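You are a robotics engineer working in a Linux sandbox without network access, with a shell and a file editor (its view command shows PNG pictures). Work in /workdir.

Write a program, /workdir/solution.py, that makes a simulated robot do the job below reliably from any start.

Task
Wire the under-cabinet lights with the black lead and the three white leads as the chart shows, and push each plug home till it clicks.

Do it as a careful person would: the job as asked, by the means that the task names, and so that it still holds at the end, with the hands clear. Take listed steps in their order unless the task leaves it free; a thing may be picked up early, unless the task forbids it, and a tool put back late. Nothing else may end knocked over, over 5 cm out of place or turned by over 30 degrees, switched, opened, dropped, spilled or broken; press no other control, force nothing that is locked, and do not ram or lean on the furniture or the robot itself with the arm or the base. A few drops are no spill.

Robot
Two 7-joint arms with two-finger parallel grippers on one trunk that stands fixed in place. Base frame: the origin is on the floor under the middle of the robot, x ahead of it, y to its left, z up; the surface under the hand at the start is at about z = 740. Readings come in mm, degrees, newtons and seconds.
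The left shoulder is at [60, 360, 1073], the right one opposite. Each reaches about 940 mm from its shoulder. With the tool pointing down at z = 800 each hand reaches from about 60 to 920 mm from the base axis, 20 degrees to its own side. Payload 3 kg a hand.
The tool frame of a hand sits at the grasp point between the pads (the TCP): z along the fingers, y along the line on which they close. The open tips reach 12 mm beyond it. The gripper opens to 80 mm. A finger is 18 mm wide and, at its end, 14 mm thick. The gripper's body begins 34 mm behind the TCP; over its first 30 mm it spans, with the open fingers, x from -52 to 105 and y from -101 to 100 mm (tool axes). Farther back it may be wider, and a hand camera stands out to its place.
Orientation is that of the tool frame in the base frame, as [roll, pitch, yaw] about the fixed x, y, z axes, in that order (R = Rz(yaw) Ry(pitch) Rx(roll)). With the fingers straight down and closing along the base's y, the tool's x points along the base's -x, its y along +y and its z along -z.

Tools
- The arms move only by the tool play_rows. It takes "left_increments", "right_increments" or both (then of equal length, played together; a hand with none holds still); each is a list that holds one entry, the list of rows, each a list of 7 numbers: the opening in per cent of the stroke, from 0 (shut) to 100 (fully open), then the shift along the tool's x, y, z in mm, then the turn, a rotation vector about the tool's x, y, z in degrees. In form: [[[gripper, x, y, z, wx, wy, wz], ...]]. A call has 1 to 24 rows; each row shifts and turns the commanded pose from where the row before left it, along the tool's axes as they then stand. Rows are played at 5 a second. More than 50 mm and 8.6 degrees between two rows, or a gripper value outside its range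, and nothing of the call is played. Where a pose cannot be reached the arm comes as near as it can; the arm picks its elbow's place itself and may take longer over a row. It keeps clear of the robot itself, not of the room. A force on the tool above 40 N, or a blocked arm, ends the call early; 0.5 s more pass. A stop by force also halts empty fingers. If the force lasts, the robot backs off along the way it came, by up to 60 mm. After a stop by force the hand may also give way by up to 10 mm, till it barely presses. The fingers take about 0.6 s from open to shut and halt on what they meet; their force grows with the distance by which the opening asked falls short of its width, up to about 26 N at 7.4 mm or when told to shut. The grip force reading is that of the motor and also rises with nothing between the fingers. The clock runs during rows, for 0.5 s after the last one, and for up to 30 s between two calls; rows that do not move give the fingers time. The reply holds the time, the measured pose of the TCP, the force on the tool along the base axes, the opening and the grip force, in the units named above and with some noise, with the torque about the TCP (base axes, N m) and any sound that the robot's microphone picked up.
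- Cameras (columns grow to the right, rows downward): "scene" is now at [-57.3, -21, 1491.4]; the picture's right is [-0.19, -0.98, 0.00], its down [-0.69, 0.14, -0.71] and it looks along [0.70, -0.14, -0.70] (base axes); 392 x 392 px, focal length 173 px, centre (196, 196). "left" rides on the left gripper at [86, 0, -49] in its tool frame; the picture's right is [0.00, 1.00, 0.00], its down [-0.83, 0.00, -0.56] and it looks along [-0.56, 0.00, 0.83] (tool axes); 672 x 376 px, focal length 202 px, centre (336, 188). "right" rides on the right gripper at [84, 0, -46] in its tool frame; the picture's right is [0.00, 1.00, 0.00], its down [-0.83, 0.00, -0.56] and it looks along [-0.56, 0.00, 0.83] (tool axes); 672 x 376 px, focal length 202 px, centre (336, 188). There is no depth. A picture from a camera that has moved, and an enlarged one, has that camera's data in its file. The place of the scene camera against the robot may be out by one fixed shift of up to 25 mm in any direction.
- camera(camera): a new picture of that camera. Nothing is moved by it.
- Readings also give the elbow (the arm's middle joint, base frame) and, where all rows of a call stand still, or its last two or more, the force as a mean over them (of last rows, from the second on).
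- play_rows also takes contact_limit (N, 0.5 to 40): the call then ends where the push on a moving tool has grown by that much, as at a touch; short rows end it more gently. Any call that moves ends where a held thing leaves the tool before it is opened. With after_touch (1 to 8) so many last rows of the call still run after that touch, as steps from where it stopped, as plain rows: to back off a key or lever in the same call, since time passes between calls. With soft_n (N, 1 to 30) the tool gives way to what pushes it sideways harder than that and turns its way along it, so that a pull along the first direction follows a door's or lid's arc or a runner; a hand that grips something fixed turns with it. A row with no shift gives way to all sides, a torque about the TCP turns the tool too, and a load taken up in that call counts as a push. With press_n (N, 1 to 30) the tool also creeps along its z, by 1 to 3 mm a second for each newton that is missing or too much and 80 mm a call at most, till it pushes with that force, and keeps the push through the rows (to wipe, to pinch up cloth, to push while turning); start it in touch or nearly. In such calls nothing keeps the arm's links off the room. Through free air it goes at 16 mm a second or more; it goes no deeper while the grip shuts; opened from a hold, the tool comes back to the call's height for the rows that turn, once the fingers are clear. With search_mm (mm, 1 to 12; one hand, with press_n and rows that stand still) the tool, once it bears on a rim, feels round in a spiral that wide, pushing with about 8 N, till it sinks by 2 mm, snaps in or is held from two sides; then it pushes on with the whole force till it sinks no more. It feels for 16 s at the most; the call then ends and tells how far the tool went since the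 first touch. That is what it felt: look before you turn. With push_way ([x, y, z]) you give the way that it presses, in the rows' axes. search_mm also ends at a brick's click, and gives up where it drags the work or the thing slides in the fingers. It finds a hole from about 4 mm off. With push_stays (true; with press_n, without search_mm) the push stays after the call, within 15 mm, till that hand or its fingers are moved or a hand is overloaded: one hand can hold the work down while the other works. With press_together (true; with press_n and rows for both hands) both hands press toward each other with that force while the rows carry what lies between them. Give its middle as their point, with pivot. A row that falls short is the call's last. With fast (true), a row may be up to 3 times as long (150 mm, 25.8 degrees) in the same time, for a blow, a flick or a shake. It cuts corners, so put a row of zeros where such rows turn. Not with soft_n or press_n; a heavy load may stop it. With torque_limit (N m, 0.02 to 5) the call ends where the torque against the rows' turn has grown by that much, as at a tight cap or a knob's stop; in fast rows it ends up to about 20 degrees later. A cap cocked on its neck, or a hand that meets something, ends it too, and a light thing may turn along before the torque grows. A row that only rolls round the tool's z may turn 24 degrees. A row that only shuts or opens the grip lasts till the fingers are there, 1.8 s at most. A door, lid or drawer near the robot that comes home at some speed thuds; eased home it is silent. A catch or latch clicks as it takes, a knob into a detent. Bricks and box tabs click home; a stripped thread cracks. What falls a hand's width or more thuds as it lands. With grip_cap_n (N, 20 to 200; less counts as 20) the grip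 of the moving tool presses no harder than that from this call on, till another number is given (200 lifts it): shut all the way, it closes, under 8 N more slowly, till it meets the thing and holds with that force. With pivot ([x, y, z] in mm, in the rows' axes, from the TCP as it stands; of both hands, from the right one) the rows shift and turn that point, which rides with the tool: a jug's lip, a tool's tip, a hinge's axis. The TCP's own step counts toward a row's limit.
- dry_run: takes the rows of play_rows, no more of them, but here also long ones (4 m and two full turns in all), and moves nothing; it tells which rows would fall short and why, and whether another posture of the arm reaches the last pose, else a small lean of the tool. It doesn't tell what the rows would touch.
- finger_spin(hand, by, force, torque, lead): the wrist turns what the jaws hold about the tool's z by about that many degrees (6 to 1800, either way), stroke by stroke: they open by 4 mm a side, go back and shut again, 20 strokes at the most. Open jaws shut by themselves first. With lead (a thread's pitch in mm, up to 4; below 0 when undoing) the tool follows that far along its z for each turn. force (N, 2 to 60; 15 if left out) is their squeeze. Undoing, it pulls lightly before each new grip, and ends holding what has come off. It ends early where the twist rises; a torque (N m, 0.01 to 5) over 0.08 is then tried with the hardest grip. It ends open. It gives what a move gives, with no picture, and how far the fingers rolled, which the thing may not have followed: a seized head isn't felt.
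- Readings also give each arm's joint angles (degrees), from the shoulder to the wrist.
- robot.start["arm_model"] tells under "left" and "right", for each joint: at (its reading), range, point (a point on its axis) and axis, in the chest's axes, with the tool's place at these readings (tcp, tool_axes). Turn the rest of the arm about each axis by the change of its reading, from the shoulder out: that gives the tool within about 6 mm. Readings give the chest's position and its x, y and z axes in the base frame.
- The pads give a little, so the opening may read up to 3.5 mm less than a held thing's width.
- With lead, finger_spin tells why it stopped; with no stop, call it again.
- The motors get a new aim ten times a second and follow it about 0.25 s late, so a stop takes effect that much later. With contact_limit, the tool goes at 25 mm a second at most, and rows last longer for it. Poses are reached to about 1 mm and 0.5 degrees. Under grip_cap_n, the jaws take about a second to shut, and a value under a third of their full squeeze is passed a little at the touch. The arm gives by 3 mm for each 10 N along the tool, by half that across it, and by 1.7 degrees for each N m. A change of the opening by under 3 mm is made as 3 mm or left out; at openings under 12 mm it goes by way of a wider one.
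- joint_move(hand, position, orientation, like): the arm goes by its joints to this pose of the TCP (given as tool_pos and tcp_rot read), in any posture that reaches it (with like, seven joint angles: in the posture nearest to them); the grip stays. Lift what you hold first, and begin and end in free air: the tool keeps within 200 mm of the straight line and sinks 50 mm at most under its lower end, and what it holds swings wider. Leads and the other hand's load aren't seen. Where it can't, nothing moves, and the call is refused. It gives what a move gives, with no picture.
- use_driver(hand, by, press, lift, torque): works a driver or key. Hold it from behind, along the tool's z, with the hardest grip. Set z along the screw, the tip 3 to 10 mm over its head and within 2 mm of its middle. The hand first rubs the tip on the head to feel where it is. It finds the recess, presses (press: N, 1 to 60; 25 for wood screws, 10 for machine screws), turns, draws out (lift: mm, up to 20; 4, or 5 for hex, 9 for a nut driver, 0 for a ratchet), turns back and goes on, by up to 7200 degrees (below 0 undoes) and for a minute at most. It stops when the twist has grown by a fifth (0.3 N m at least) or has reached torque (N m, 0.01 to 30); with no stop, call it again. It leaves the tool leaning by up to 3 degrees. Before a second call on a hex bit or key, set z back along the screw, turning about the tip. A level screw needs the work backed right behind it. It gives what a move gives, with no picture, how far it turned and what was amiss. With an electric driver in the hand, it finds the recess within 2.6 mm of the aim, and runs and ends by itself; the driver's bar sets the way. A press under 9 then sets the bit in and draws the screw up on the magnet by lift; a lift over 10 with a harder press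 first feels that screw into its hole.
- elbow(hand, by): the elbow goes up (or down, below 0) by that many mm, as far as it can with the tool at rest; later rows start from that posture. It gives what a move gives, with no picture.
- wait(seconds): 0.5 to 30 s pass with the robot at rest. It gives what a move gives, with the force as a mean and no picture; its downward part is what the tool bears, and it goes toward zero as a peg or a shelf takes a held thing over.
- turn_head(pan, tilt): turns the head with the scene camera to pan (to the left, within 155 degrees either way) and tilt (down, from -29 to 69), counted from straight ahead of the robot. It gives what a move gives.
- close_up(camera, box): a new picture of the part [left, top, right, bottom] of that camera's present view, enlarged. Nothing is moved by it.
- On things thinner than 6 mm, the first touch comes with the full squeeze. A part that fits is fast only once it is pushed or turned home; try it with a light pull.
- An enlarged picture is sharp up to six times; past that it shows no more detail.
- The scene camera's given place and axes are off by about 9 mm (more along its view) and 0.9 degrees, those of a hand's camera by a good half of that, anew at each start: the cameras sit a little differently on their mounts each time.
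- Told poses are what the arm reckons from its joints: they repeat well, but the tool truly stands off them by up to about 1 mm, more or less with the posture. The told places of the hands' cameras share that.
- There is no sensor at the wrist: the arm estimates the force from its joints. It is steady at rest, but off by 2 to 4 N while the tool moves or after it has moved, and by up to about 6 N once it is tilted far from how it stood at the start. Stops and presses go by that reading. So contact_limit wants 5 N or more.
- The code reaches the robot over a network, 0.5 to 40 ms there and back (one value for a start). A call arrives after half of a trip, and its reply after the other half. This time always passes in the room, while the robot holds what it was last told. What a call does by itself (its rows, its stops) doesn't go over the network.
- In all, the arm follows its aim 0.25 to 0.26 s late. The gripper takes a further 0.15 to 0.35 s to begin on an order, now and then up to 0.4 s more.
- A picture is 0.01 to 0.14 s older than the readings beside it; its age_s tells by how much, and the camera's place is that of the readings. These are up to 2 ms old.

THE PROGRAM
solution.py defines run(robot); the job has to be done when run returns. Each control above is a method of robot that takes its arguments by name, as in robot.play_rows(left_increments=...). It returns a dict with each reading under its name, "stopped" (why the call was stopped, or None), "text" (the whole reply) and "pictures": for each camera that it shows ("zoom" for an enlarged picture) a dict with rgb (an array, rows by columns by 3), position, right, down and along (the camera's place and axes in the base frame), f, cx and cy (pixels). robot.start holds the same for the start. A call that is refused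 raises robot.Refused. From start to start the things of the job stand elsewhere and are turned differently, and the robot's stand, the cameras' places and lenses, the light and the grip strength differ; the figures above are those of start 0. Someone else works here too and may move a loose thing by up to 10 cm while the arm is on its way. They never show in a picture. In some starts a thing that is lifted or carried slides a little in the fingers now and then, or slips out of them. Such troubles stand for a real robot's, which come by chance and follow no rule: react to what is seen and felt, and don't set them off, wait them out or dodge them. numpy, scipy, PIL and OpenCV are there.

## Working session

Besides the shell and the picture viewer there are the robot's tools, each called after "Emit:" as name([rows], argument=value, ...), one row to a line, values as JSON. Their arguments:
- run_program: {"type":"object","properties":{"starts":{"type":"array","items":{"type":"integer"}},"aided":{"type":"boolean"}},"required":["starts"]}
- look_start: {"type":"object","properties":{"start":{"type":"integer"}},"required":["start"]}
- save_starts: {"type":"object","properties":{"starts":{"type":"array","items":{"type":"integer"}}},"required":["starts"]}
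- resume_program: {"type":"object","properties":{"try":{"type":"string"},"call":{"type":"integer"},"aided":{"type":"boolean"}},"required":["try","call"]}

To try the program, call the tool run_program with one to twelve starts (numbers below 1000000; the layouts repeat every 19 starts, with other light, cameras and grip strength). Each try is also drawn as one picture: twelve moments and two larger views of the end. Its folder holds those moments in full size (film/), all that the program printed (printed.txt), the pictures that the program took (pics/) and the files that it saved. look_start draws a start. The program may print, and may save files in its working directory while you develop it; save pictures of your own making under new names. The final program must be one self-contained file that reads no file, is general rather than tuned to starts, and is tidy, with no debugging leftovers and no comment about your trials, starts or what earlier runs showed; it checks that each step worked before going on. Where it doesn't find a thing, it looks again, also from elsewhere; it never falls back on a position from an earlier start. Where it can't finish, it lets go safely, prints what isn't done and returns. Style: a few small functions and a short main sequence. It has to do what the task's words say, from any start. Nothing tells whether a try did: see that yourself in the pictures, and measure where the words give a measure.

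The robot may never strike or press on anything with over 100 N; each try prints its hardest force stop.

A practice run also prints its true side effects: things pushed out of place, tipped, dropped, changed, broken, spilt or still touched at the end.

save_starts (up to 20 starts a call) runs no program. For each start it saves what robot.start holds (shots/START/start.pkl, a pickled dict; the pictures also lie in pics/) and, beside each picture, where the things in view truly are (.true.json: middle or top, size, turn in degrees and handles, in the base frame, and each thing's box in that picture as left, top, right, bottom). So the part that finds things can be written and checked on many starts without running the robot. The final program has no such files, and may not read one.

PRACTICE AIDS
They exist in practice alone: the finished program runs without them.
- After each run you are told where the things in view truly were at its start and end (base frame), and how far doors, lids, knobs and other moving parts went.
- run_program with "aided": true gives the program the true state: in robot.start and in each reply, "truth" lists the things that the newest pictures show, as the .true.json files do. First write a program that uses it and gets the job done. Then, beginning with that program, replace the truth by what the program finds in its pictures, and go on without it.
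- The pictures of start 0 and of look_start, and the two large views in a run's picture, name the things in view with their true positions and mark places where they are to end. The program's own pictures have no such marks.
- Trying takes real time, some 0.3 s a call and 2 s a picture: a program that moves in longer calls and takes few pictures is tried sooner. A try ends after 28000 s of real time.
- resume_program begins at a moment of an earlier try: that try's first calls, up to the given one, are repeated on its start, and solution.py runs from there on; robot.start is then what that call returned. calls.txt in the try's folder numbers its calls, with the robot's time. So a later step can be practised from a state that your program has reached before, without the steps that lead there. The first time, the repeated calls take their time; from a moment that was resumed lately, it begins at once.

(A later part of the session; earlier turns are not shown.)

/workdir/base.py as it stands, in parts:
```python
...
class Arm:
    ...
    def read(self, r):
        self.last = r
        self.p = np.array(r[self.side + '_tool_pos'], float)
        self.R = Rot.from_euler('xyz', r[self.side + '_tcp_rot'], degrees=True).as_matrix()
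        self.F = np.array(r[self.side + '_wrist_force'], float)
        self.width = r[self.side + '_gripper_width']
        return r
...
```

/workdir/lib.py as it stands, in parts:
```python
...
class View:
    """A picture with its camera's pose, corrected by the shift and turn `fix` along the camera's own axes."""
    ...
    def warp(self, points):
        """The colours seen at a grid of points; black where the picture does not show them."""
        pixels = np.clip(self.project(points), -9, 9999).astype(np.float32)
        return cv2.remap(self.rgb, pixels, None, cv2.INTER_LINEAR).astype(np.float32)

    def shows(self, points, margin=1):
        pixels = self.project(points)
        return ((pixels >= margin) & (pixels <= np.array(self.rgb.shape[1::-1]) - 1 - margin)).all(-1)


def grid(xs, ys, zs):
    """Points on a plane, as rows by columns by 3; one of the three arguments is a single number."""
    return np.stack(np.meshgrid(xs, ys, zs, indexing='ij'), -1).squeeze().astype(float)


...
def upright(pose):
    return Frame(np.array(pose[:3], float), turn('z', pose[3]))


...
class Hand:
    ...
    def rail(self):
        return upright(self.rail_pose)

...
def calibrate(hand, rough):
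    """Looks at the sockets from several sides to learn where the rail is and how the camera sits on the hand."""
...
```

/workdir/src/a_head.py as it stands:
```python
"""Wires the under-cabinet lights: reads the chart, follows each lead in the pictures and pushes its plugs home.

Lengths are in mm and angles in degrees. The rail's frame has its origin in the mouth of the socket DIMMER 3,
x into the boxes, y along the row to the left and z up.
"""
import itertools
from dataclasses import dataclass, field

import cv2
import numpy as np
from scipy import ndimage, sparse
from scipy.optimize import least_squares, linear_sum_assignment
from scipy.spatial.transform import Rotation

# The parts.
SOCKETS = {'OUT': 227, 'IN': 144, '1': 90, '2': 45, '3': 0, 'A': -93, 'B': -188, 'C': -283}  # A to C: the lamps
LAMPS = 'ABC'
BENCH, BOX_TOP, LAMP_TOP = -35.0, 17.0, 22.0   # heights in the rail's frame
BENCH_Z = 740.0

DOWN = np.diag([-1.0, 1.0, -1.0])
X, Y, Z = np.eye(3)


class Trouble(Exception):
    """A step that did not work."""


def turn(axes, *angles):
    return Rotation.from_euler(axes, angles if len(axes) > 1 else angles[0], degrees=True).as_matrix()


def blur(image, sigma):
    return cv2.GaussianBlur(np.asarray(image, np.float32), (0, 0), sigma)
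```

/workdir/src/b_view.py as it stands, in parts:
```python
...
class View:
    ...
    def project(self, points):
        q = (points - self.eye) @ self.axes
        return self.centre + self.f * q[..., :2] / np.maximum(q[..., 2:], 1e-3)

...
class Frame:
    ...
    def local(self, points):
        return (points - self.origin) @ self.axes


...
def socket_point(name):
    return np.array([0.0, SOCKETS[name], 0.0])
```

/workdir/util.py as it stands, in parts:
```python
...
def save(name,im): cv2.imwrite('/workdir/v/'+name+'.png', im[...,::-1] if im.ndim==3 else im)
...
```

Emit:
run_program(starts=[1,2,5,7,10,11,12,14,16,17,22,27], aided=true)

```text
start 1: the program ran to its end; ended at 66 s after 60 calls; force stops 0; side effects: none; picture: runs/006_start1/film.png
truly, at the start (base frame, mm): black lead middle [710.0, 89.0, 743.0]; black plug middle [707.0, 245.0, 746.0], turned 60.0 degrees; black plug middle [707.0, -66.0, 746.0], turned 82.0 degrees; white lead middle [585.0, -55.0, 743.0]; white plug middle [574.0, 181.0, 746.0], turned 64.0 degrees; white plug middle [596.0, -290.0, 746.0], turned 103.0 degrees; white lead middle [646.0, 74.0, 743.0]; white plug middle [660.0, 308.0, 746.0], turned 60.0 degrees; white plug middle [657.0, -161.0, 746.0], turned 82.0 degrees; white lead middle [693.0, -22.0, 743.0]; white plug middle [674.0, 212.0, 746.0], turned 74.0 degrees; white plug middle [693.0, -257.0, 746.0], turned 137.0 degrees; toe kick clip middle [681.0, 467.0, 755.0], turned -80.0 degrees
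truly, at the end (base frame, mm): black lead middle [710.0, 89.0, 743.0]; black plug middle [707.0, 245.0, 746.0], turned 60.0 degrees; black plug middle [707.0, -66.0, 746.0], turned 82.0 degrees; white lead middle [585.0, -55.0, 743.0]; white plug middle [574.0, 181.0, 746.0], turned 64.0 degrees; white plug middle [596.0, -290.0, 746.0], turned 103.0 degrees; white lead middle [646.0, 74.0, 743.0]; white plug middle [660.0, 308.0, 746.0], turned 60.0 degrees; white plug middle [657.0, -161.0, 746.0], turned 82.0 degrees; white lead middle [693.0, -22.0, 743.0]; white plug middle [674.0, 212.0, 746.0], turned 74.0 degrees; white plug middle [693.0, -257.0, 746.0], turned 137.0 degrees; leveling foot middle [623.0, 552.0, 759.0], turned -90.0 degrees; toe kick clip middle [681.0, 467.0, 755.0], turned -80.0 degrees; leveling foot middle [708.0, 552.0, 759.0], turned -90.0 degrees; leveling foot middle [793.0, 552.0, 759.0], turned -90.0 degrees
calib right 15 15 [ 0.24 -3.83 -3.09 -0.37  0.2   0.35] [ 7.4490e+02 -3.1020e+01  7.7577e+02  8.0000e-02] 0.14 0.31
calib left 19 19 [ 6.33  0.28  6.53 -0.2  -0.46 -0.54] [ 7.4368e+02 -3.0390e+01  7.7518e+02  2.4000e-01] 0.22 0.5

start 2: the program ran to its end; ended at 66 s after 60 calls; force stops 0; side effects: none; picture: runs/006_start2/film.png
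truly, at the start (base frame, mm): black lead middle [697.0, 120.0, 745.0]; black plug middle [717.0, 274.0, 746.0], turned 123.0 degrees; black plug middle [648.0, -26.0, 746.0], turned -117.0 degrees; white lead middle [665.0, -85.0, 743.0]; white plug middle [657.0, 151.0, 746.0], turned 66.0 degrees; white plug middle [672.0, -320.0, 746.0], turned 100.0 degrees; white lead middle [688.0, 51.0, 743.0]; white plug middle [657.0, 285.0, 746.0], turned 3.0 degrees; white plug middle [718.0, -183.0, 746.0], turned -3.0 degrees; white lead middle [597.0, 85.0, 743.0]; white plug middle [614.0, 320.0, 746.0], turned 58.0 degrees; white plug middle [581.0, -150.0, 746.0], turned 97.0 degrees; toe kick clip middle [681.0, 517.0, 755.0], turned -80.0 degrees
truly, at the end (base frame, mm): black lead middle [697.0, 120.0, 745.0]; black plug middle [717.0, 274.0, 746.0], turned 123.0 degrees; black plug middle [648.0, -26.0, 746.0], turned -117.0 degrees; white lead middle [665.0, -85.0, 743.0]; white plug middle [657.0, 151.0, 746.0], turned 66.0 degrees; white plug middle [672.0, -320.0, 746.0], turned 100.0 degrees; white lead middle [688.0, 51.0, 743.0]; white plug middle [657.0, 285.0, 746.0], turned 3.0 degrees; white plug middle [718.0, -183.0, 746.0], turned -3.0 degrees; white lead middle [597.0, 85.0, 743.0]; white plug middle [614.0, 320.0, 746.0], turned 58.0 degrees; white plug middle [581.0, -150.0, 746.0], turned 97.0 degrees; leveling foot middle [623.0, 602.0, 759.0], turned -90.0 degrees; toe kick clip middle [681.0, 517.0, 755.0], turned -80.0 degrees; leveling foot middle [708.0, 602.0, 759.0], turned -90.0 degrees; toe kick clip middle [806.0, 512.0, 755.0], turned -105.0 degrees
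calib right 15 14 [ 0.21  0.47 -9.39  0.16  0.63  0.37] [743.4   17.32 775.2   -0.  ] 0.09 0.74
calib left 19 19 [ 2.23 -2.09  0.02 -0.18 -0.25  0.19] [ 7.4513e+02  1.7900e+01  7.7650e+02 -9.0000e-02] 0.14 0.47

start 5: the program ran to its end; ended at 66 s after 60 calls; force stops 0; side effects: none; picture: runs/006_start5/film.png
truly, at the start (base frame, mm): black lead middle [698.0, 14.0, 743.0]; black plug middle [706.0, 169.0, 746.0], turned -14.0 degrees; black plug middle [685.0, -142.0, 746.0], turned -98.0 degrees; white lead middle [632.0, -124.0, 743.0]; white plug middle [615.0, 108.0, 746.0], turned 112.0 degrees; white plug middle [614.0, -359.0, 746.0], turned 90.0 degrees; white lead middle [674.0, 23.0, 743.0]; white plug middle [638.0, 256.0, 746.0], turned 96.0 degrees; white plug middle [708.0, -210.0, 746.0], turned 131.0 degrees; white lead middle [581.0, -42.0, 743.0]; white plug middle [574.0, 194.0, 746.0], turned 63.0 degrees; white plug middle [588.0, -277.0, 746.0], turned 102.0 degrees; toe kick clip middle [681.0, 467.0, 755.0], turned -80.0 degrees; toe kick clip middle [806.0, 462.0, 755.0], turned -105.0 degrees; leveling foot middle [623.0, 552.0, 759.0], turned -90.0 degrees; leveling foot middle [708.0, 552.0, 759.0], turned -90.0 degrees
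truly, at the end (base frame, mm): black lead middle [698.0, 14.0, 743.0]; black plug middle [706.0, 169.0, 746.0], turned -14.0 degrees; black plug middle [685.0, -142.0, 746.0], turned -98.0 degrees; white lead middle [632.0, -124.0, 743.0]; white plug middle [615.0, 108.0, 746.0], turned 112.0 degrees; white plug middle [614.0, -359.0, 746.0], turned 90.0 degrees; white lead middle [674.0, 23.0, 743.0]; white plug middle [638.0, 256.0, 746.0], turned 96.0 degrees; white plug middle [708.0, -210.0, 746.0], turned 131.0 degrees; white lead middle [581.0, -42.0, 743.0]; white plug middle [574.0, 194.0, 746.0], turned 63.0 degrees; white plug middle [588.0, -277.0, 746.0], turned 102.0 degrees; leveling foot middle [623.0, 552.0, 759.0], turned -90.0 degrees; toe kick clip middle [681.0, 467.0, 755.0], turned -80.0 degrees; leveling foot middle [708.0, 552.0, 759.0], turned -90.0 degrees; leveling foot middle [793.0, 552.0, 759.0], turned -90.0 degrees
calib right 15 15 [  0.88  -9.55 -13.89   0.07  -0.34   0.32] [ 7.4401e+02 -3.1300e+01  7.7500e+02 -1.5000e-01] 0.14 0.38
calib left 19 19 [ 3.95  5.44  1.48  0.4  -0.29  0.24] [ 7.4505e+02 -3.2030e+01  7.7589e+02 -1.0000e-02] 0.13 0.24

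start 7: the program ran to its end; ended at 64 s after 60 calls; force stops 0; side effects: none; picture: runs/006_start7/film.png
truly, at the start (base frame, mm): black lead middle [693.0, 59.0, 743.0]; black plug middle [680.0, 214.0, 746.0], turned -7.0 degrees; black plug middle [706.0, -97.0, 746.0], turned -71.0 degrees; white lead middle [630.0, -125.0, 743.0]; white plug middle [660.0, 108.0, 746.0], turned 93.0 degrees; white plug middle [603.0, -358.0, 746.0], turned -55.0 degrees; white lead middle [655.0, -6.0, 744.0]; white plug middle [628.0, 228.0, 746.0], turned 80.0 degrees; white plug middle [669.0, -241.0, 746.0], turned 101.0 degrees; white lead middle [682.0, 46.0, 743.0]; white plug middle [662.0, 281.0, 746.0], turned 68.0 degrees; white plug middle [702.0, -189.0, 746.0], turned 103.0 degrees; toe kick clip middle [681.0, 467.0, 755.0], turned -80.0 degrees; leveling foot middle [623.0, 552.0, 759.0], turned -90.0 degrees; leveling foot middle [708.0, 552.0, 759.0], turned -90.0 degrees
truly, at the end (base frame, mm): black lead middle [693.0, 59.0, 743.0]; black plug middle [680.0, 214.0, 746.0], turned -7.0 degrees; black plug middle [706.0, -97.0, 746.0], turned -71.0 degrees; white lead middle [630.0, -125.0, 743.0]; white plug middle [660.0, 108.0, 746.0], turned 93.0 degrees; white plug middle [603.0, -358.0, 746.0], turned -55.0 degrees; white lead middle [655.0, -6.0, 744.0]; white plug middle [628.0, 228.0, 746.0], turned 80.0 degrees; white plug middle [669.0, -241.0, 746.0], turned 101.0 degrees; white lead middle [682.0, 46.0, 743.0]; white plug middle [662.0, 281.0, 746.0], turned 68.0 degrees; white plug middle [702.0, -189.0, 746.0], turned 103.0 degrees; leveling foot middle [623.0, 552.0, 759.0], turned -90.0 degrees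; toe kick clip middle [681.0, 467.0, 755.0], turned -80.0 degrees; leveling foot middle [708.0, 552.0, 759.0], turned -90.0 degrees; leveling foot middle [793.0, 552.0, 759.0], turned -90.0 degrees
calib right 14 14 [ 7.28  0.81 -1.19 -0.12 -0.14  0.04] [ 7.4409e+02 -3.1180e+01  7.7493e+02  6.0000e-02] 0.1 0.46
calib left 19 19 [-0.65  0.83  1.43 -0.29 -0.34  0.01] [ 7.4361e+02 -3.2710e+01  7.7612e+02 -3.0000e-01] 0.12 0.22

start 10: the program ran to its end; ended at 65 s after 60 calls; force stops 0; side effects: none; picture: runs/006_start10/film.png
truly, at the start (base frame, mm): black lead middle [756.0, 126.0, 743.0]; black plug middle [762.0, 282.0, 746.0], turned -15.0 degrees; black plug middle [750.0, -29.0, 746.0], turned -81.0 degrees; white lead middle [711.0, 20.0, 744.0]; white plug middle [724.0, 254.0, 747.0], turned -100.0 degrees; white plug middle [715.0, -215.0, 746.0], turned 170.0 degrees; white lead middle [675.0, -9.0, 743.0]; white plug middle [671.0, 227.0, 746.0], turned 63.0 degrees; white plug middle [679.0, -245.0, 746.0], turned 102.0 degrees; white lead middle [717.0, 87.0, 743.0]; white plug middle [695.0, 321.0, 746.0], turned -178.0 degrees; white plug middle [736.0, -148.0, 746.0], turned 34.0 degrees
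truly, at the end (base frame, mm): black lead middle [756.0, 126.0, 743.0]; black plug middle [762.0, 282.0, 746.0], turned -15.0 degrees; black plug middle [750.0, -29.0, 746.0], turned -81.0 degrees; white lead middle [711.0, 20.0, 744.0]; white plug middle [724.0, 254.0, 747.0], turned -100.0 degrees; white plug middle [715.0, -215.0, 746.0], turned 170.0 degrees; white lead middle [675.0, -9.0, 743.0]; white plug middle [671.0, 227.0, 746.0], turned 63.0 degrees; white plug middle [679.0, -245.0, 746.0], turned 102.0 degrees; white lead middle [717.0, 87.0, 743.0]; white plug middle [695.0, 321.0, 746.0], turned -178.0 degrees; white plug middle [736.0, -148.0, 746.0], turned 34.0 degrees; leveling foot middle [673.0, 602.0, 759.0], turned -90.0 degrees; toe kick clip middle [731.0, 517.0, 755.0], turned -80.0 degrees; leveling foot middle [758.0, 602.0, 759.0], turned -90.0 degrees
calib right 14 14 [ 6.16  3.3   0.12 -0.14  0.03  0.13] [7.9409e+02 1.8300e+01 7.7644e+02 1.9000e-01] 0.12 0.25
calib left 19 19 [-0.16  2.81  3.19 -0.23  0.29  0.04] [7.9532e+02 1.8630e+01 7.7662e+02 7.0000e-02] 0.18 0.43

start 11: the program ran to its end; ended at 66 s after 60 calls; force stops 0; side effects: none; picture: runs/006_start11/film.png
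truly, at the start (base frame, mm): black lead middle [719.0, 8.0, 743.0]; black plug middle [721.0, 164.0, 746.0], turned -54.0 degrees; black plug middle [717.0, -148.0, 746.0], turned -74.0 degrees; white lead middle [694.0, -105.0, 743.0]; white plug middle [690.0, 131.0, 746.0], turned -16.0 degrees; white plug middle [700.0, -340.0, 746.0], turned 141.0 degrees; white lead middle [669.0, 2.0, 743.0]; white plug middle [631.0, 235.0, 746.0], turned 16.0 degrees; white plug middle [706.0, -230.0, 746.0], turned -82.0 degrees; white lead middle [581.0, -26.0, 743.0]; white plug middle [576.0, 210.0, 746.0], turned 63.0 degrees; white plug middle [586.0, -262.0, 746.0], turned 102.0 degrees; toe kick clip middle [681.0, 467.0, 755.0], turned -80.0 degrees
truly, at the end (base frame, mm): black lead middle [719.0, 8.0, 743.0]; black plug middle [721.0, 164.0, 746.0], turned -54.0 degrees; black plug middle [717.0, -148.0, 746.0], turned -74.0 degrees; white lead middle [694.0, -105.0, 743.0]; white plug middle [690.0, 131.0, 746.0], turned -16.0 degrees; white plug middle [700.0, -340.0, 746.0], turned 141.0 degrees; white lead middle [669.0, 2.0, 743.0]; white plug middle [631.0, 235.0, 746.0], turned 16.0 degrees; white plug middle [706.0, -230.0, 746.0], turned -82.0 degrees; white lead middle [581.0, -26.0, 743.0]; white plug middle [576.0, 210.0, 746.0], turned 63.0 degrees; white plug middle [586.0, -262.0, 746.0], turned 102.0 degrees; leveling foot middle [623.0, 552.0, 759.0], turned -90.0 degrees; toe kick clip middle [681.0, 467.0, 755.0], turned -80.0 degrees; leveling foot middle [708.0, 552.0, 759.0], turned -90.0 degrees; toe kick clip middle [806.0, 462.0, 755.0], turned -105.0 degrees
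calib right 15 14 [-2.12 -3.94  6.86 -0.19 -0.15  0.04] [ 7.4484e+02 -3.1460e+01  7.7589e+02 -4.0000e-02] 0.16 1.08
calib left 19 19 [ 4.07  2.23  3.66 -0.25 -0.1   0.07] [ 7.4413e+02 -3.2120e+01  7.7739e+02 -5.0000e-02] 0.08 0.44

start 12: the program ran to its end; ended at 67 s after 60 calls; force stops 0; side effects: none; picture: runs/006_start12/film.png
truly, at the start (base frame, mm): black lead middle [750.0, 129.0, 743.0]; black plug middle [744.0, 285.0, 746.0], turned -11.0 degrees; black plug middle [756.0, -26.0, 746.0], turned -77.0 degrees; white lead middle [687.0, -75.0, 743.0]; white plug middle [711.0, 160.0, 746.0], turned 60.0 degrees; white plug middle [663.0, -309.0, 746.0], turned 94.0 degrees; white lead middle [725.0, 65.0, 743.0]; white plug middle [707.0, 300.0, 746.0], turned 91.0 degrees; white plug middle [743.0, -171.0, 746.0], turned 102.0 degrees; white lead middle [673.0, 141.0, 743.0]; white plug middle [702.0, 375.0, 746.0], turned 55.0 degrees; white plug middle [644.0, -93.0, 746.0], turned 93.0 degrees
truly, at the end (base frame, mm): black lead middle [750.0, 129.0, 743.0]; black plug middle [744.0, 285.0, 746.0], turned -11.0 degrees; black plug middle [756.0, -26.0, 746.0], turned -77.0 degrees; white lead middle [687.0, -75.0, 743.0]; white plug middle [711.0, 160.0, 746.0], turned 60.0 degrees; white plug middle [663.0, -309.0, 746.0], turned 94.0 degrees; white lead middle [725.0, 65.0, 743.0]; white plug middle [707.0, 300.0, 746.0], turned 91.0 degrees; white plug middle [743.0, -171.0, 746.0], turned 102.0 degrees; white lead middle [673.0, 141.0, 743.0]; white plug middle [702.0, 375.0, 746.0], turned 55.0 degrees; white plug middle [644.0, -93.0, 746.0], turned 93.0 degrees; leveling foot middle [673.0, 602.0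, 759.0], turned -90.0 degrees; toe kick clip middle [731.0, 517.0, 755.0], turned -80.0 degrees; leveling foot middle [758.0, 602.0, 759.0], turned -90.0 degrees
calib right 14 14 [-4.17  1.    3.84  0.22 -0.29 -0.57] [7.9445e+02 1.7130e+01 7.7588e+02 1.3000e-01] 0.15 0.28
calib left 20 20 [ 2.07 -0.97 -6.86  0.12 -0.23  0.07] [ 7.9545e+02  1.7790e+01  7.7592e+02 -1.4000e-01] 0.07 0.45

start 14: the program ran to its end; ended at 66 s after 60 calls; force stops 0; side effects: none; picture: runs/006_start14/film.png
truly, at the start (base frame, mm): black lead middle [701.0, 85.0, 743.0]; black plug middle [694.0, 240.0, 746.0], turned -8.0 degrees; black plug middle [708.0, -71.0, 746.0], turned -77.0 degrees; white lead middle [677.0, -68.0, 743.0]; white plug middle [672.0, 167.0, 746.0], turned 82.0 degrees; white plug middle [684.0, -304.0, 746.0], turned 109.0 degrees; white lead middle [621.0, -54.0, 744.0]; white plug middle [659.0, 177.0, 746.0], turned -27.0 degrees; white plug middle [629.0, -286.0, 746.0], turned 166.0 degrees; white lead middle [641.0, 16.0, 744.0]; white plug middle [605.0, 242.0, 746.0], turned 28.0 degrees; white plug middle [734.0, -199.0, 746.0], turned -57.0 degrees; toe kick clip middle [681.0, 467.0, 755.0], turned -80.0 degrees
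truly, at the end (base frame, mm): black lead middle [701.0, 85.0, 743.0]; black plug middle [694.0, 240.0, 746.0], turned -8.0 degrees; black plug middle [708.0, -71.0, 746.0], turned -77.0 degrees; white lead middle [677.0, -68.0, 743.0]; white plug middle [672.0, 167.0, 746.0], turned 82.0 degrees; white plug middle [684.0, -304.0, 746.0], turned 109.0 degrees; white lead middle [621.0, -54.0, 744.0]; white plug middle [659.0, 177.0, 746.0], turned -27.0 degrees; white plug middle [629.0, -286.0, 746.0], turned 166.0 degrees; white lead middle [641.0, 16.0, 744.0]; white plug middle [605.0, 242.0, 746.0], turned 28.0 degrees; white plug middle [734.0, -199.0, 746.0], turned -57.0 degrees; leveling foot middle [623.0, 552.0, 759.0], turned -90.0 degrees; toe kick clip middle [681.0, 467.0, 755.0], turned -80.0 degrees; leveling foot middle [708.0, 552.0, 759.0], turned -90.0 degrees; toe kick clip middle [806.0, 462.0, 755.0], turned -105.0 degrees
calib right 16 15 [ 2.89  2.57 -1.72 -0.54 -0.2   0.1 ] [ 7.4544e+02 -3.2430e+01  7.7548e+02 -2.2000e-01] 0.13 1.13
calib left 19 19 [-2.54  1.   -1.96  0.03  0.23 -0.34] [ 7.4406e+02 -3.2590e+01  7.7557e+02  8.0000e-02] 0.15 0.38

start 16: the program ran to its end; ended at 68 s after 62 calls; force stops 0; side effects: none; picture: runs/006_start16/film.png
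truly, at the start (base frame, mm): black lead middle [691.0, 54.0, 744.0]; black plug middle [695.0, 209.0, 746.0], turned 61.0 degrees; black plug middle [709.0, -100.0, 746.0], turned -78.0 degrees; white lead middle [639.0, -125.0, 743.0]; white plug middle [655.0, 111.0, 746.0], turned 58.0 degrees; white plug middle [623.0, -360.0, 746.0], turned 97.0 degrees; white lead middle [698.0, -129.0, 743.0]; white plug middle [683.0, 106.0, 748.0], turned 5.0 degrees; white plug middle [716.0, -364.0, 746.0], turned 177.0 degrees; white lead middle [641.0, 127.0, 743.0]; white plug middle [692.0, 357.0, 746.0], turned 73.0 degrees; white plug middle [590.0, -103.0, 746.0], turned 93.0 degrees; toe kick clip middle [681.0, 467.0, 755.0], turned -80.0 degrees; leveling foot middle [623.0, 552.0, 759.0], turned -90.0 degrees; leveling foot middle [708.0, 552.0, 759.0], turned -90.0 degrees; toe kick clip middle [806.0, 462.0, 755.0], turned -105.0 degrees
truly, at the end (base frame, mm): black lead middle [691.0, 54.0, 744.0]; black plug middle [695.0, 209.0, 746.0], turned 61.0 degrees; black plug middle [709.0, -100.0, 746.0], turned -78.0 degrees; white lead middle [639.0, -125.0, 743.0]; white plug middle [655.0, 111.0, 746.0], turned 58.0 degrees; white plug middle [623.0, -360.0, 746.0], turned 97.0 degrees; white lead middle [698.0, -129.0, 743.0]; white plug middle [683.0, 106.0, 748.0], turned 5.0 degrees; white plug middle [716.0, -364.0, 746.0], turned 177.0 degrees; white lead middle [641.0, 127.0, 743.0]; white plug middle [692.0, 357.0, 746.0], turned 73.0 degrees; white plug middle [590.0, -103.0, 746.0], turned 93.0 degrees; leveling foot middle [623.0, 552.0, 759.0], turned -90.0 degrees; toe kick clip middle [681.0, 467.0, 755.0], turned -80.0 degrees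; leveling foot middle [708.0, 552.0, 759.0], turned -90.0 degrees; toe kick clip middle [806.0, 462.0, 755.0], turned -105.0 degrees
calib right 18 17 [ 0.55  0.51 -5.22  0.02 -0.15 -0.06] [ 7.4553e+02 -3.2550e+01  7.7662e+02 -1.1000e-01] 0.15 1.31
calib left 19 19 [ 2.04  0.6   7.46  0.49 -0.52  0.5 ] [ 7.4429e+02 -3.2120e+01  7.7450e+02 -1.7000e-01] 0.09 0.55

start 17: the program ran to its end; ended at 66 s after 60 calls; force stops 0; side effects: none; picture: runs/006_start17/film.png
truly, at the start (base frame, mm): black lead middle [686.0, 67.0, 745.0]; black plug middle [673.0, 222.0, 746.0], turned -88.0 degrees; black plug middle [701.0, -88.0, 746.0], turned 145.0 degrees; white lead middle [719.0, -54.0, 743.0]; white plug middle [721.0, 182.0, 746.0], turned 60.0 degrees; white plug middle [717.0, -290.0, 746.0], turned 98.0 degrees; white lead middle [680.0, 79.0, 743.0]; white plug middle [721.0, 311.0, 746.0], turned 44.0 degrees; white plug middle [646.0, -154.0, 746.0], turned 107.0 degrees; white lead middle [603.0, 101.0, 743.0]; white plug middle [614.0, 336.0, 746.0], turned 59.0 degrees; white plug middle [591.0, -135.0, 746.0], turned 98.0 degrees; toe kick clip middle [681.0, 467.0, 755.0], turned -80.0 degrees; leveling foot middle [623.0, 552.0, 759.0], turned -90.0 degrees; toe kick clip middle [806.0, 462.0, 755.0], turned -105.0 degrees
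truly, at the end (base frame, mm): black lead middle [686.0, 67.0, 745.0]; black plug middle [673.0, 222.0, 746.0], turned -88.0 degrees; black plug middle [701.0, -88.0, 746.0], turned 145.0 degrees; white lead middle [719.0, -54.0, 743.0]; white plug middle [721.0, 182.0, 746.0], turned 60.0 degrees; white plug middle [717.0, -290.0, 746.0], turned 98.0 degrees; white lead middle [680.0, 79.0, 743.0]; white plug middle [721.0, 311.0, 746.0], turned 44.0 degrees; white plug middle [646.0, -154.0, 746.0], turned 107.0 degrees; white lead middle [603.0, 101.0, 743.0]; white plug middle [614.0, 336.0, 746.0], turned 59.0 degrees; white plug middle [591.0, -135.0, 746.0], turned 98.0 degrees; leveling foot middle [623.0, 552.0, 759.0], turned -90.0 degrees; toe kick clip middle [681.0, 467.0, 755.0], turned -80.0 degrees; leveling foot middle [708.0, 552.0, 759.0], turned -90.0 degrees; leveling foot middle [793.0, 552.0, 759.0], turned -90.0 degrees
calib right 15 14 [ 2.82  1.3  -3.9  -0.12 -0.31  0.97] [ 7.4513e+02 -3.2030e+01  7.7760e+02 -1.5000e-01] 0.17 0.65
calib left 19 19 [-1.43 -0.61  4.11 -0.35  0.1   0.6 ] [ 7.4310e+02 -3.2750e+01  7.7633e+02 -1.8000e-01] 0.08 0.14

start 22: the program ran to its end; ended at 67 s after 60 calls; force stops 0; side effects: none; picture: runs/006_start22/film.png
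truly, at the start (base frame, mm): black lead middle [707.0, 119.0, 743.0]; black plug middle [696.0, 275.0, 746.0], turned -9.0 degrees; black plug middle [719.0, -36.0, 746.0], turned -75.0 degrees; white lead middle [676.0, -152.0, 743.0]; white plug middle [666.0, 83.0, 746.0], turned 64.0 degrees; white plug middle [686.0, -388.0, 746.0], turned 103.0 degrees; white lead middle [610.0, -69.0, 744.0]; white plug middle [649.0, 163.0, 746.0], turned -82.0 degrees; white plug middle [578.0, -303.0, 746.0], turned 107.0 degrees; white lead middle [624.0, 101.0, 743.0]; white plug middle [598.0, 336.0, 746.0], turned 16.0 degrees; white plug middle [648.0, -133.0, 746.0], turned 56.0 degrees; toe kick clip middle [681.0, 467.0, 755.0], turned -80.0 degrees; leveling foot middle [623.0, 552.0, 759.0], turned -90.0 degrees; leveling foot middle [708.0, 552.0, 759.0], turned -90.0 degrees; toe kick clip middle [806.0, 462.0, 755.0], turned -105.0 degrees
truly, at the end (base frame, mm): black lead middle [707.0, 119.0, 743.0]; black plug middle [696.0, 275.0, 746.0], turned -9.0 degrees; black plug middle [719.0, -36.0, 746.0], turned -75.0 degrees; white lead middle [676.0, -152.0, 743.0]; white plug middle [666.0, 83.0, 746.0], turned 64.0 degrees; white plug middle [686.0, -388.0, 746.0], turned 103.0 degrees; white lead middle [610.0, -69.0, 744.0]; white plug middle [649.0, 163.0, 746.0], turned -82.0 degrees; white plug middle [578.0, -303.0, 746.0], turned 107.0 degrees; white lead middle [624.0, 101.0, 743.0]; white plug middle [598.0, 336.0, 746.0], turned 16.0 degrees; white plug middle [648.0, -133.0, 746.0], turned 56.0 degrees; leveling foot middle [623.0, 552.0, 759.0], turned -90.0 degrees; toe kick clip middle [681.0, 467.0, 755.0], turned -80.0 degrees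; leveling foot middle [708.0, 552.0, 759.0], turned -90.0 degrees; leveling foot middle [793.0, 552.0, 759.0], turned -90.0 degrees
calib right 15 15 [ 1.02 -1.91 -2.95 -0.16 -0.03  0.54] [ 7.4491e+02 -3.1980e+01  7.7616e+02 -4.0000e-02] 0.11 0.49
calib left 19 19 [ 5.61 -2.22  1.81 -0.04  0.08  0.56] [ 7.4425e+02 -3.1090e+01  7.7594e+02 -1.6000e-01] 0.12 0.17

start 27: the program ran to its end; ended at 69 s after 62 calls; force stops 0; side effects: none; picture: runs/006_start27/film.png
truly, at the start (base frame, mm): black lead middle [668.0, 72.0, 745.0]; black plug middle [699.0, 224.0, 746.0], turned 137.0 degrees; black plug middle [627.0, -78.0, 746.0], turned -59.0 degrees; white lead middle [692.0, -145.0, 743.0]; white plug middle [705.0, 90.0, 746.0], turned 73.0 degrees; white plug middle [695.0, -381.0, 746.0], turned 100.0 degrees; white lead middle [650.0, -77.0, 743.0]; white plug middle [656.0, 159.0, 746.0], turned 81.0 degrees; white plug middle [644.0, -313.0, 746.0], turned 97.0 degrees; white lead middle [623.0, 145.0, 743.0]; white plug middle [657.0, 378.0, 746.0], turned 53.0 degrees; white plug middle [589.0, -88.0, 746.0], turned 92.0 degrees
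truly, at the end (base frame, mm): black lead middle [668.0, 72.0, 745.0]; black plug middle [699.0, 224.0, 746.0], turned 137.0 degrees; black plug middle [627.0, -78.0, 746.0], turned -59.0 degrees; white lead middle [692.0, -145.0, 743.0]; white plug middle [705.0, 90.0, 746.0], turned 73.0 degrees; white plug middle [695.0, -381.0, 746.0], turned 100.0 degrees; white lead middle [650.0, -77.0, 743.0]; white plug middle [656.0, 159.0, 746.0], turned 81.0 degrees; white plug middle [644.0, -313.0, 746.0], turned 97.0 degrees; white lead middle [623.0, 145.0, 743.0]; white plug middle [657.0, 378.0, 746.0], turned 53.0 degrees; white plug middle [589.0, -88.0, 746.0], turned 92.0 degrees; leveling foot middle [623.0, 552.0, 759.0], turned -90.0 degrees; toe kick clip middle [681.0, 467.0, 755.0], turned -80.0 degrees; leveling foot middle [708.0, 552.0, 759.0], turned -90.0 degrees; toe kick clip middle [806.0, 462.0, 755.0], turned -105.0 degrees
calib right 15 14 [ 2.81  3.62 -8.29 -0.1   0.72  0.08] [ 7.4431e+02 -3.1270e+01  7.7584e+02 -9.0000e-02] 0.06 1.11
calib left 19 19 [-3.84 -1.04 -8.41  0.53 -0.2  -0.05] [ 7.4402e+02 -3.2660e+01  7.7603e+02 -9.0000e-02] 0.06 0.23
```

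```bash
cd /workdir
sed -i 's/BENCH, BOX_TOP, LAMP_TOP = -35.0, 17.0, 22.0/BENCH, BOX_TOP, LAMP_TOP = -36.0, 16.0, 22.0/' src/a_head.py
cat > dev.py <<'EOF'
import glob,pickle,sys,time,os
import numpy as np, cv2
src=''.join(open(f).read() for f in sorted(glob.glob('/workdir/src/[a-y]_*.py')))
open('/workdir/lib.py','w').write(src)
from lib import *
from util import save, grid as tile
def unpack(p):
    p=dict(p); p['rgb']=cv2.imdecode(p['rgb'],1); return p
def load():
    out={}
    for f in sorted(glob.glob('/workdir/runs/00[56]*/data.pkl')):
        out[int(f.split('start')[1].split('/')[0])]=pickle.load(open(f,'rb'))
    return out
def u8(x): return np.clip(x,0,255).astype('u1')
EOF
python3 -c "
from dev import *
D=load(); ims=[]
for s in (13,14,10):
    d=D[s]['right']; rail=upright(d['rail'])
    P=rail(grid(np.arange(30,-240,-.5),np.arange(450,-420,-.5),-34))
    im=np.zeros(P.shape,'f4')
    for t in d['tiles'][1:]:
        v=View(unpack(t),d['fix']); m=v.shows(P); im[m]=v.warp(P)[m]
    ims.append(u8(im))
save('a',np.vstack(ims))
"
```

```text
(no output)
```

View /workdir/v/a.png

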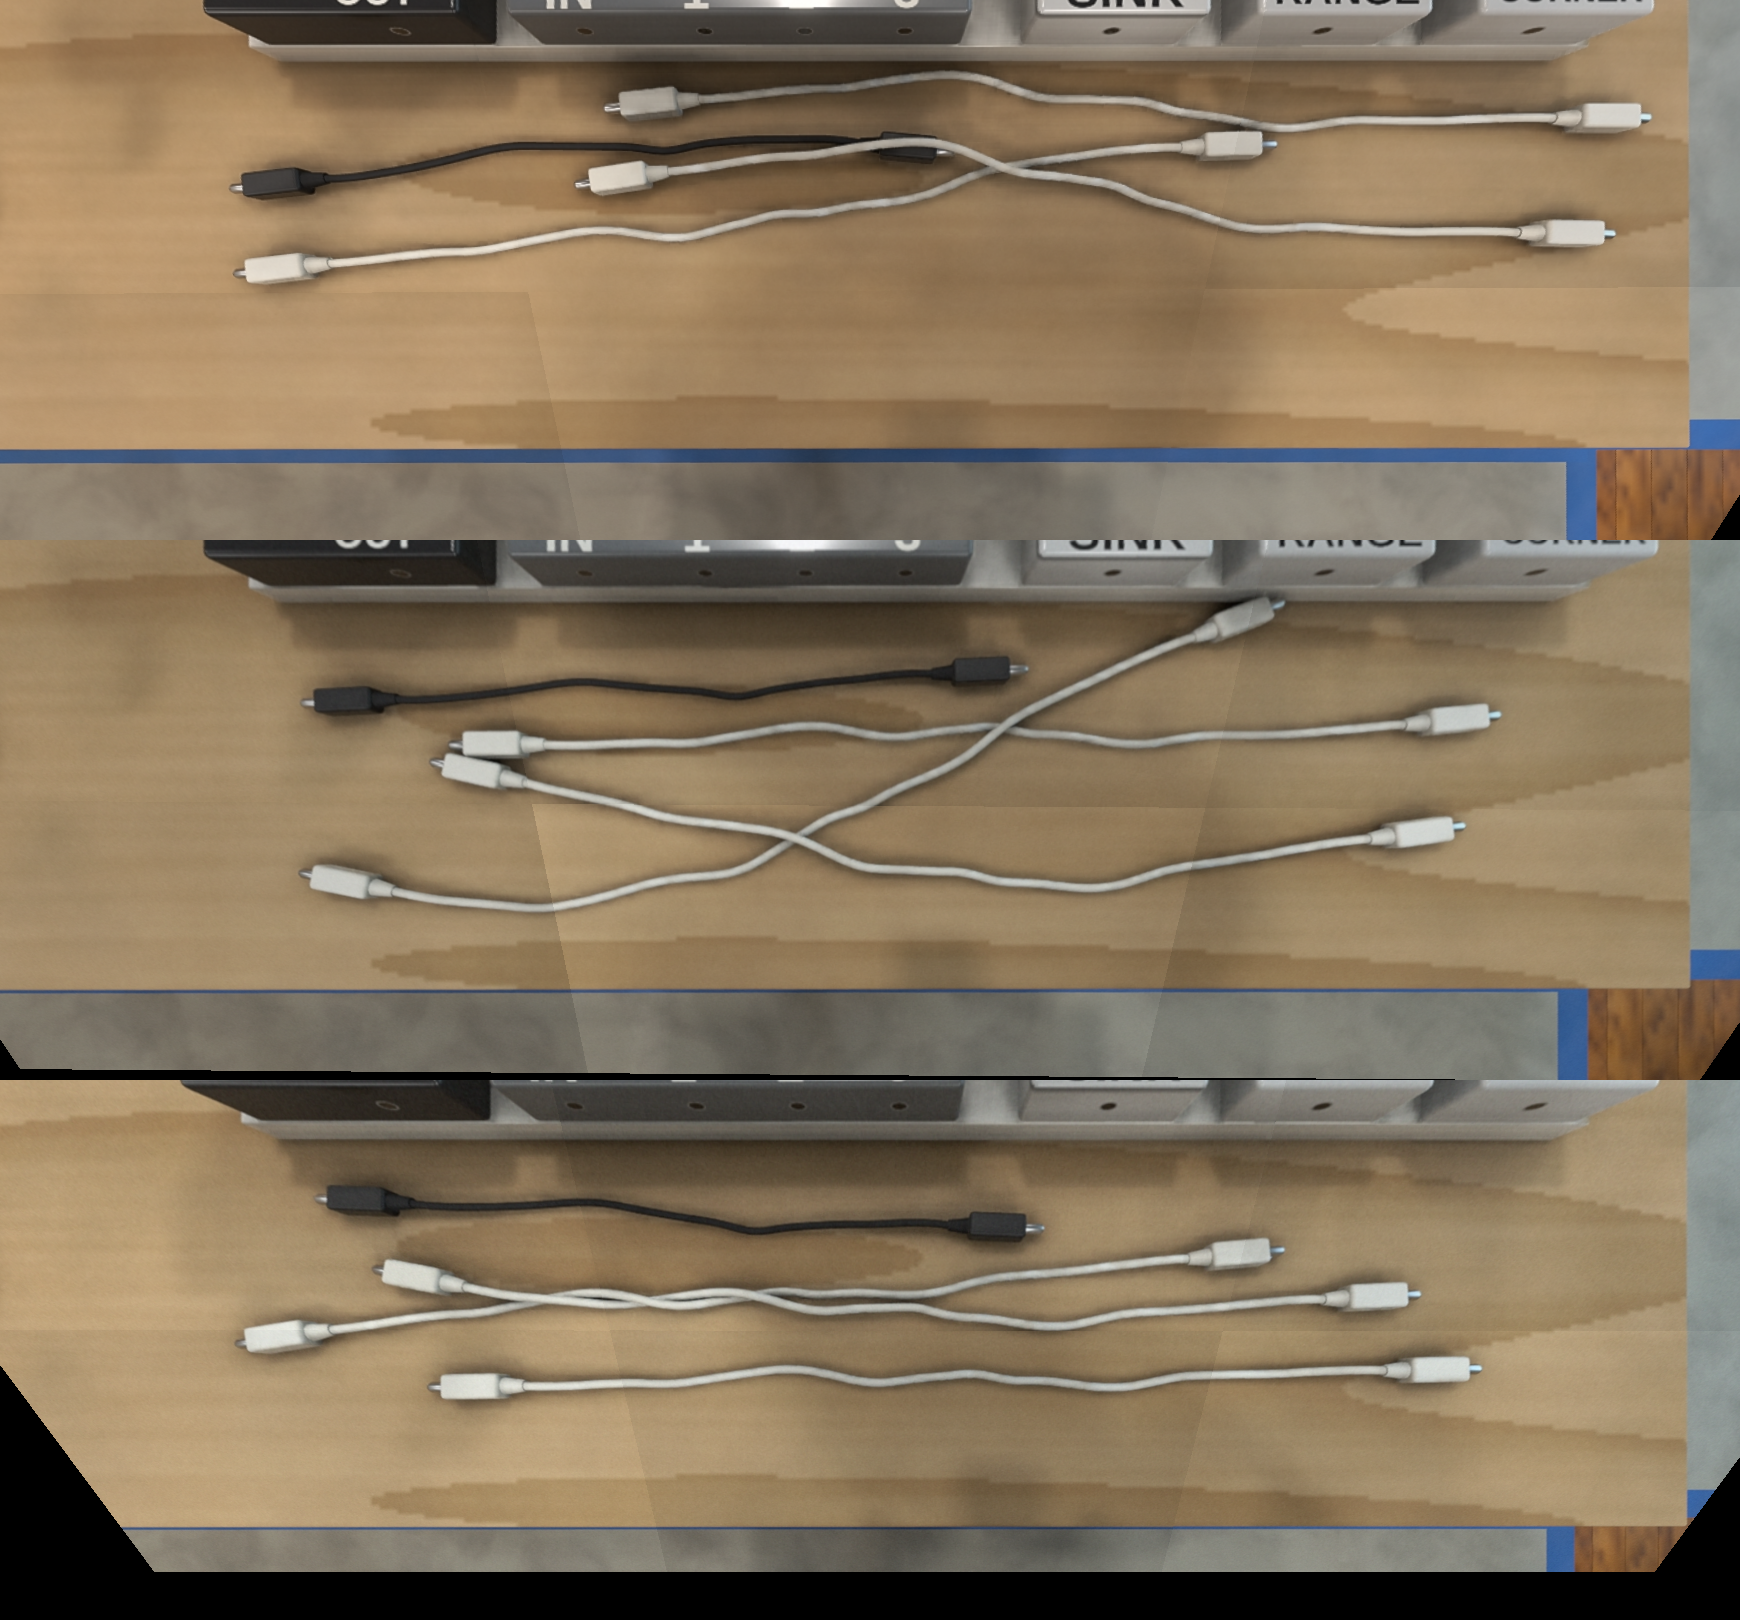

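```bash
cd /workdir; cat > src/e_leads.py <<'EOF'
# ---------------------------------------------------------------- plugs and leads

def ring(x, radius):
    angles = np.linspace(0, 2 * np.pi, 16, endpoint=False)
    return np.c_[np.full(16, x), radius * np.cos(angles), radius * np.sin(angles)]


def rounded_box(half, radius):
    ball = np.vstack([ring(radius * np.sin(a), radius * np.cos(a)) for a in np.radians([-90, -45, 0, 45, 90])])
    return np.vstack([np.multiply(s, np.subtract(half, radius)) + ball for s in itertools.product((-1, 1), repeat=3)])


# A plug's convex parts. Its frame lies in the middle of the body, with x along the pin.
BODY, RELIEF = rounded_box((14, 6, 6), 1.5), np.vstack([ring(-14, 4.2), ring(-24, 3)])
PIN, STUB = np.vstack([ring(14, 2.75), ring(22.5, 2.75), ring(24, 1.4)]), np.vstack([ring(-24, 2), ring(-36, 2)])
CORD = {'white': 428.0, 'black': 268.0}


@dataclass(eq=False)
class Plug:
    """A plug, in the rail's frame."""
    colour: str
    middle: np.ndarray
    yaw: float
    socket: str = None
    mate: 'Plug' = field(default=None, repr=False)
    cord: np.ndarray = field(default=None, repr=False)   # the way of its cord, from here to the mate

    @property
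    def frame(self):
        return upright([*self.middle, self.yaw])


def seated(colour, socket):
    return Plug(colour, socket_point(socket) - 14 * X, 0.0, socket)


def top_view(views, rail, xs, ys, scale=2):
    """Pictures taken from one place, joined into one that looks straight down; its pose is in the rail's frame."""
    eye, height = rail.local(views[0].eye), BENCH + 2
    points = rail(grid(np.arange(xs[1], xs[0], -1 / scale), np.arange(ys[1], ys[0], -1 / scale), height))
    rgb, done = np.zeros(points.shape, np.float32), np.zeros(points.shape[:2], bool)
    for view in views:
        part, shown = view.warp(points), view.shows(points)
        if (shown & done).sum() > 500:
            part *= rgb[shown & done].mean(0) / part[shown & done].mean(0)
        rgb[shown & ~done] = part[shown & ~done]
        done |= shown
    rgb = rgb[tuple(ndimage.distance_transform_edt(~done, return_distances=False, return_indices=True))]
    return View(dict(rgb=rgb, position=eye, right=-Y, down=-X, along=-Z, f=scale * (eye[2] - height), shown=done,
                     cx=(ys[1] - eye[1]) * scale + 0.5, cy=(xs[1] - eye[0]) * scale + 0.5))


def tones(top):
    """Maps of how surely each pixel is bare bench, something white or something black."""
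    rgb = blur(top.rgb, 0.8) + 8
    tint, light = np.log(rgb[..., 0] / rgb[..., 2]), rgb.mean(2)
    tint -= np.median(tint[(tint > np.percentile(tint, 50)) & top.picture['shown']]) - 0.03
    wood = (tint > -0.2) & (tint < 0.25) & top.picture['shown']
    shade = light / (blur(light * wood, 12) + 1e-4 * light[wood].mean()) * (blur(wood, 12) + 1e-4)
    plain, dark = np.clip((-tint - 0.12) / 0.2, 0, 1), np.clip((0.75 - shade) / 0.2, 0, 1)
    return dict(bench=wood, white=plain * (1 - dark), black=np.maximum(plain, np.clip((0.5 - shade) / 0.15, 0, 1)) * dark)


def silhouette(view, frame, parts, corner, size):
    """The parts as the camera would see them, in a square of the picture."""
    mask = np.zeros((size, size), np.uint8)
    for part in parts:
        pixels = np.round((view.project(frame(part)) - corner) * 16).astype(np.int32)
        cv2.fillConvexPoly(mask, cv2.convexHull(pixels), 1, shift=4)
    return mask


def fit_plug(top, tone, place, yaws, reach):
    """The score, middle and yaw of the best lying plug within `reach` pixels of a place in a map of its colour."""
    half = 90
    corner = np.round(top.project(place)).astype(int) - half
    window = cv2.getRectSubPix(tone, (2 * (half + reach),) * 2, (corner + half - 0.5).tolist())
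    best = (-9, None, None)
    for yaw in yaws:
        body, tail, pin = (silhouette(top, upright([*place, yaw]), parts, corner, 2 * half)
                           for parts in ([BODY], [RELIEF, STUB], [PIN]))
        distance = cv2.distanceTransform(1 - (body | tail), cv2.DIST_L2, 3)
        areas = (distance == 0) * body, tail & ~body & 1, (distance > 0) & (distance < 7) & (pin == 0)
        pattern = sum(weight * area / area.sum() for weight, area in zip((0.8, 0.2, -0.8), areas))
        match = cv2.matchTemplate(window, pattern.astype(np.float32), cv2.TM_CCORR)
        i, j = np.unravel_index(match.argmax(), match.shape)
        if match[i, j] > best[0]:
            best = (match[i, j], place - np.array([i - reach, j - reach, 0]) * (top.eye[2] - place[2]) / top.f, yaw)
    return best


def find_plugs(top, maps, colour, known=()):
    """The plugs of one colour that lie loose on the bench, the clearest first, with their scores."""
    other = 'black' if colour == 'white' else 'white'
    tone = maps[colour].astype(np.float32)
    thick = blur(tone, 8) * (blur(tone, 8) - blur(tone, 24) > 0.1)
    peaks = np.argwhere((thick == ndimage.maximum_filter(thick, 21)) & (thick > 0.4))
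    tone = np.minimum(tone + 0.6 * maps[other], 1).astype(np.float32)
    found = []
    for row, column in peaks:
        place = top.eye + top.axes @ [*(np.array([column, row]) - top.centre) / top.f, 1] * (top.eye[2] - BENCH - 6)
        score, place, yaw = fit_plug(top, tone, place, np.arange(-180, 180, 10), 22)
        score, place, yaw = fit_plug(top, tone, place, yaw + np.arange(-8, 9, 2), 6)
        found.append((score, Plug(colour, place, (yaw + 180) % 360 - 180)))
    kept = []
    for score, plug in sorted(found, key=lambda f: -f[0]):
        if all((abs(p.frame.local(plug.middle)[:2]) > (26, 10)).any() for _, p in kept):
            kept.append((score, plug))
    return kept


EOF
cat > t1.py <<'EOF'
from dev import *
D=load(); ims=[]
for s in D:
  for side in ('right','left'):
    d=D[s][side]; rail=upright(d['rail'])
    t0=time.time()
    top=top_view([View(unpack(t),d['fix']) for t in d['tiles'][1:]],rail,(-240,20),(-430,480))
    maps=tones(top)
    line=''
    for col,n in (('white',6),('black',2)):
        f=find_plugs(top,maps,col)
        T=np.array([t['centre'] for t in d['things'] if t['name']==col+' plug'])
        err=[np.linalg.norm((T-rail(p.middle))[:,:2],axis=1).min() for sc,p in f[:n]]
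        flip=sum(np.sign(p.yaw)!=np.sign(rail(p.middle)[1]-40) for sc,p in f[:n])
        line+=f' | {col} min {f[n-1][0]:.2f} next {f[n][0] if len(f)>n else 0:.2f} err {max(err):.1f} flip {flip}'
    print(s,side,line,round(time.time()-t0,1))
    if s in (13,14) and side=='left': ims.append(u8(np.dstack([maps['white'],maps['bench']*.3+maps['white'],maps['black']+maps['white']])*255))
save('a',cv2.resize(np.vstack(ims),None,fx=.7,fy=.7,interpolation=cv2.INTER_AREA))
EOF
python3 t1.py
```

```text
0 right  | white min 0.74 next 0.62 err 1.5 flip 1 | black min 0.58 next 0.54 err 157.6 flip 1 25.1
0 left  | white min 0.72 next 0.60 err 7.2 flip 1 | black min 0.60 next 0.00 err 0.9 flip 0 26.6
13 right  | white min 0.78 next 0.66 err 2.3 flip 0 | black min 0.45 next 0.42 err 163.3 flip 1 31.8
13 left  | white min 0.79 next 0.65 err 2.0 flip 0 | black min 0.46 next 0.45 err 159.8 flip 1 29.7
1 right  | white min 0.86 next 0.67 err 1.7 flip 0 | black min 0.47 next 0.42 err 180.1 flip 1 29.1
1 left  | white min 0.86 next 0.63 err 2.6 flip 0 | black min 0.48 next 0.00 err 5.2 flip 0 29.2
10 right  | white min 0.78 next 0.63 err 1.4 flip 1 | black min 0.49 next 0.00 err 3.7 flip 2 24.6
10 left  | white min 0.78 next 0.62 err 1.4 flip 1 | black min 0.58 next 0.43 err 1.4 flip 0 31.2
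11 right  | white min 0.86 next 0.68 err 1.3 flip 0 | black min 0.38 next 0.00 err 225.4 flip 1 38.3Traceback (most recent call last):
  File "/workdir/t1.py", line 15, in <module>
    line+=f' | {col} min {f[n-1][0]:.2f} next {f[n][0] if len(f)>n else 0:.2f} err {max(err):.1f} flip {flip}'
                          ~^^^^^
IndexError: list index out of range
```

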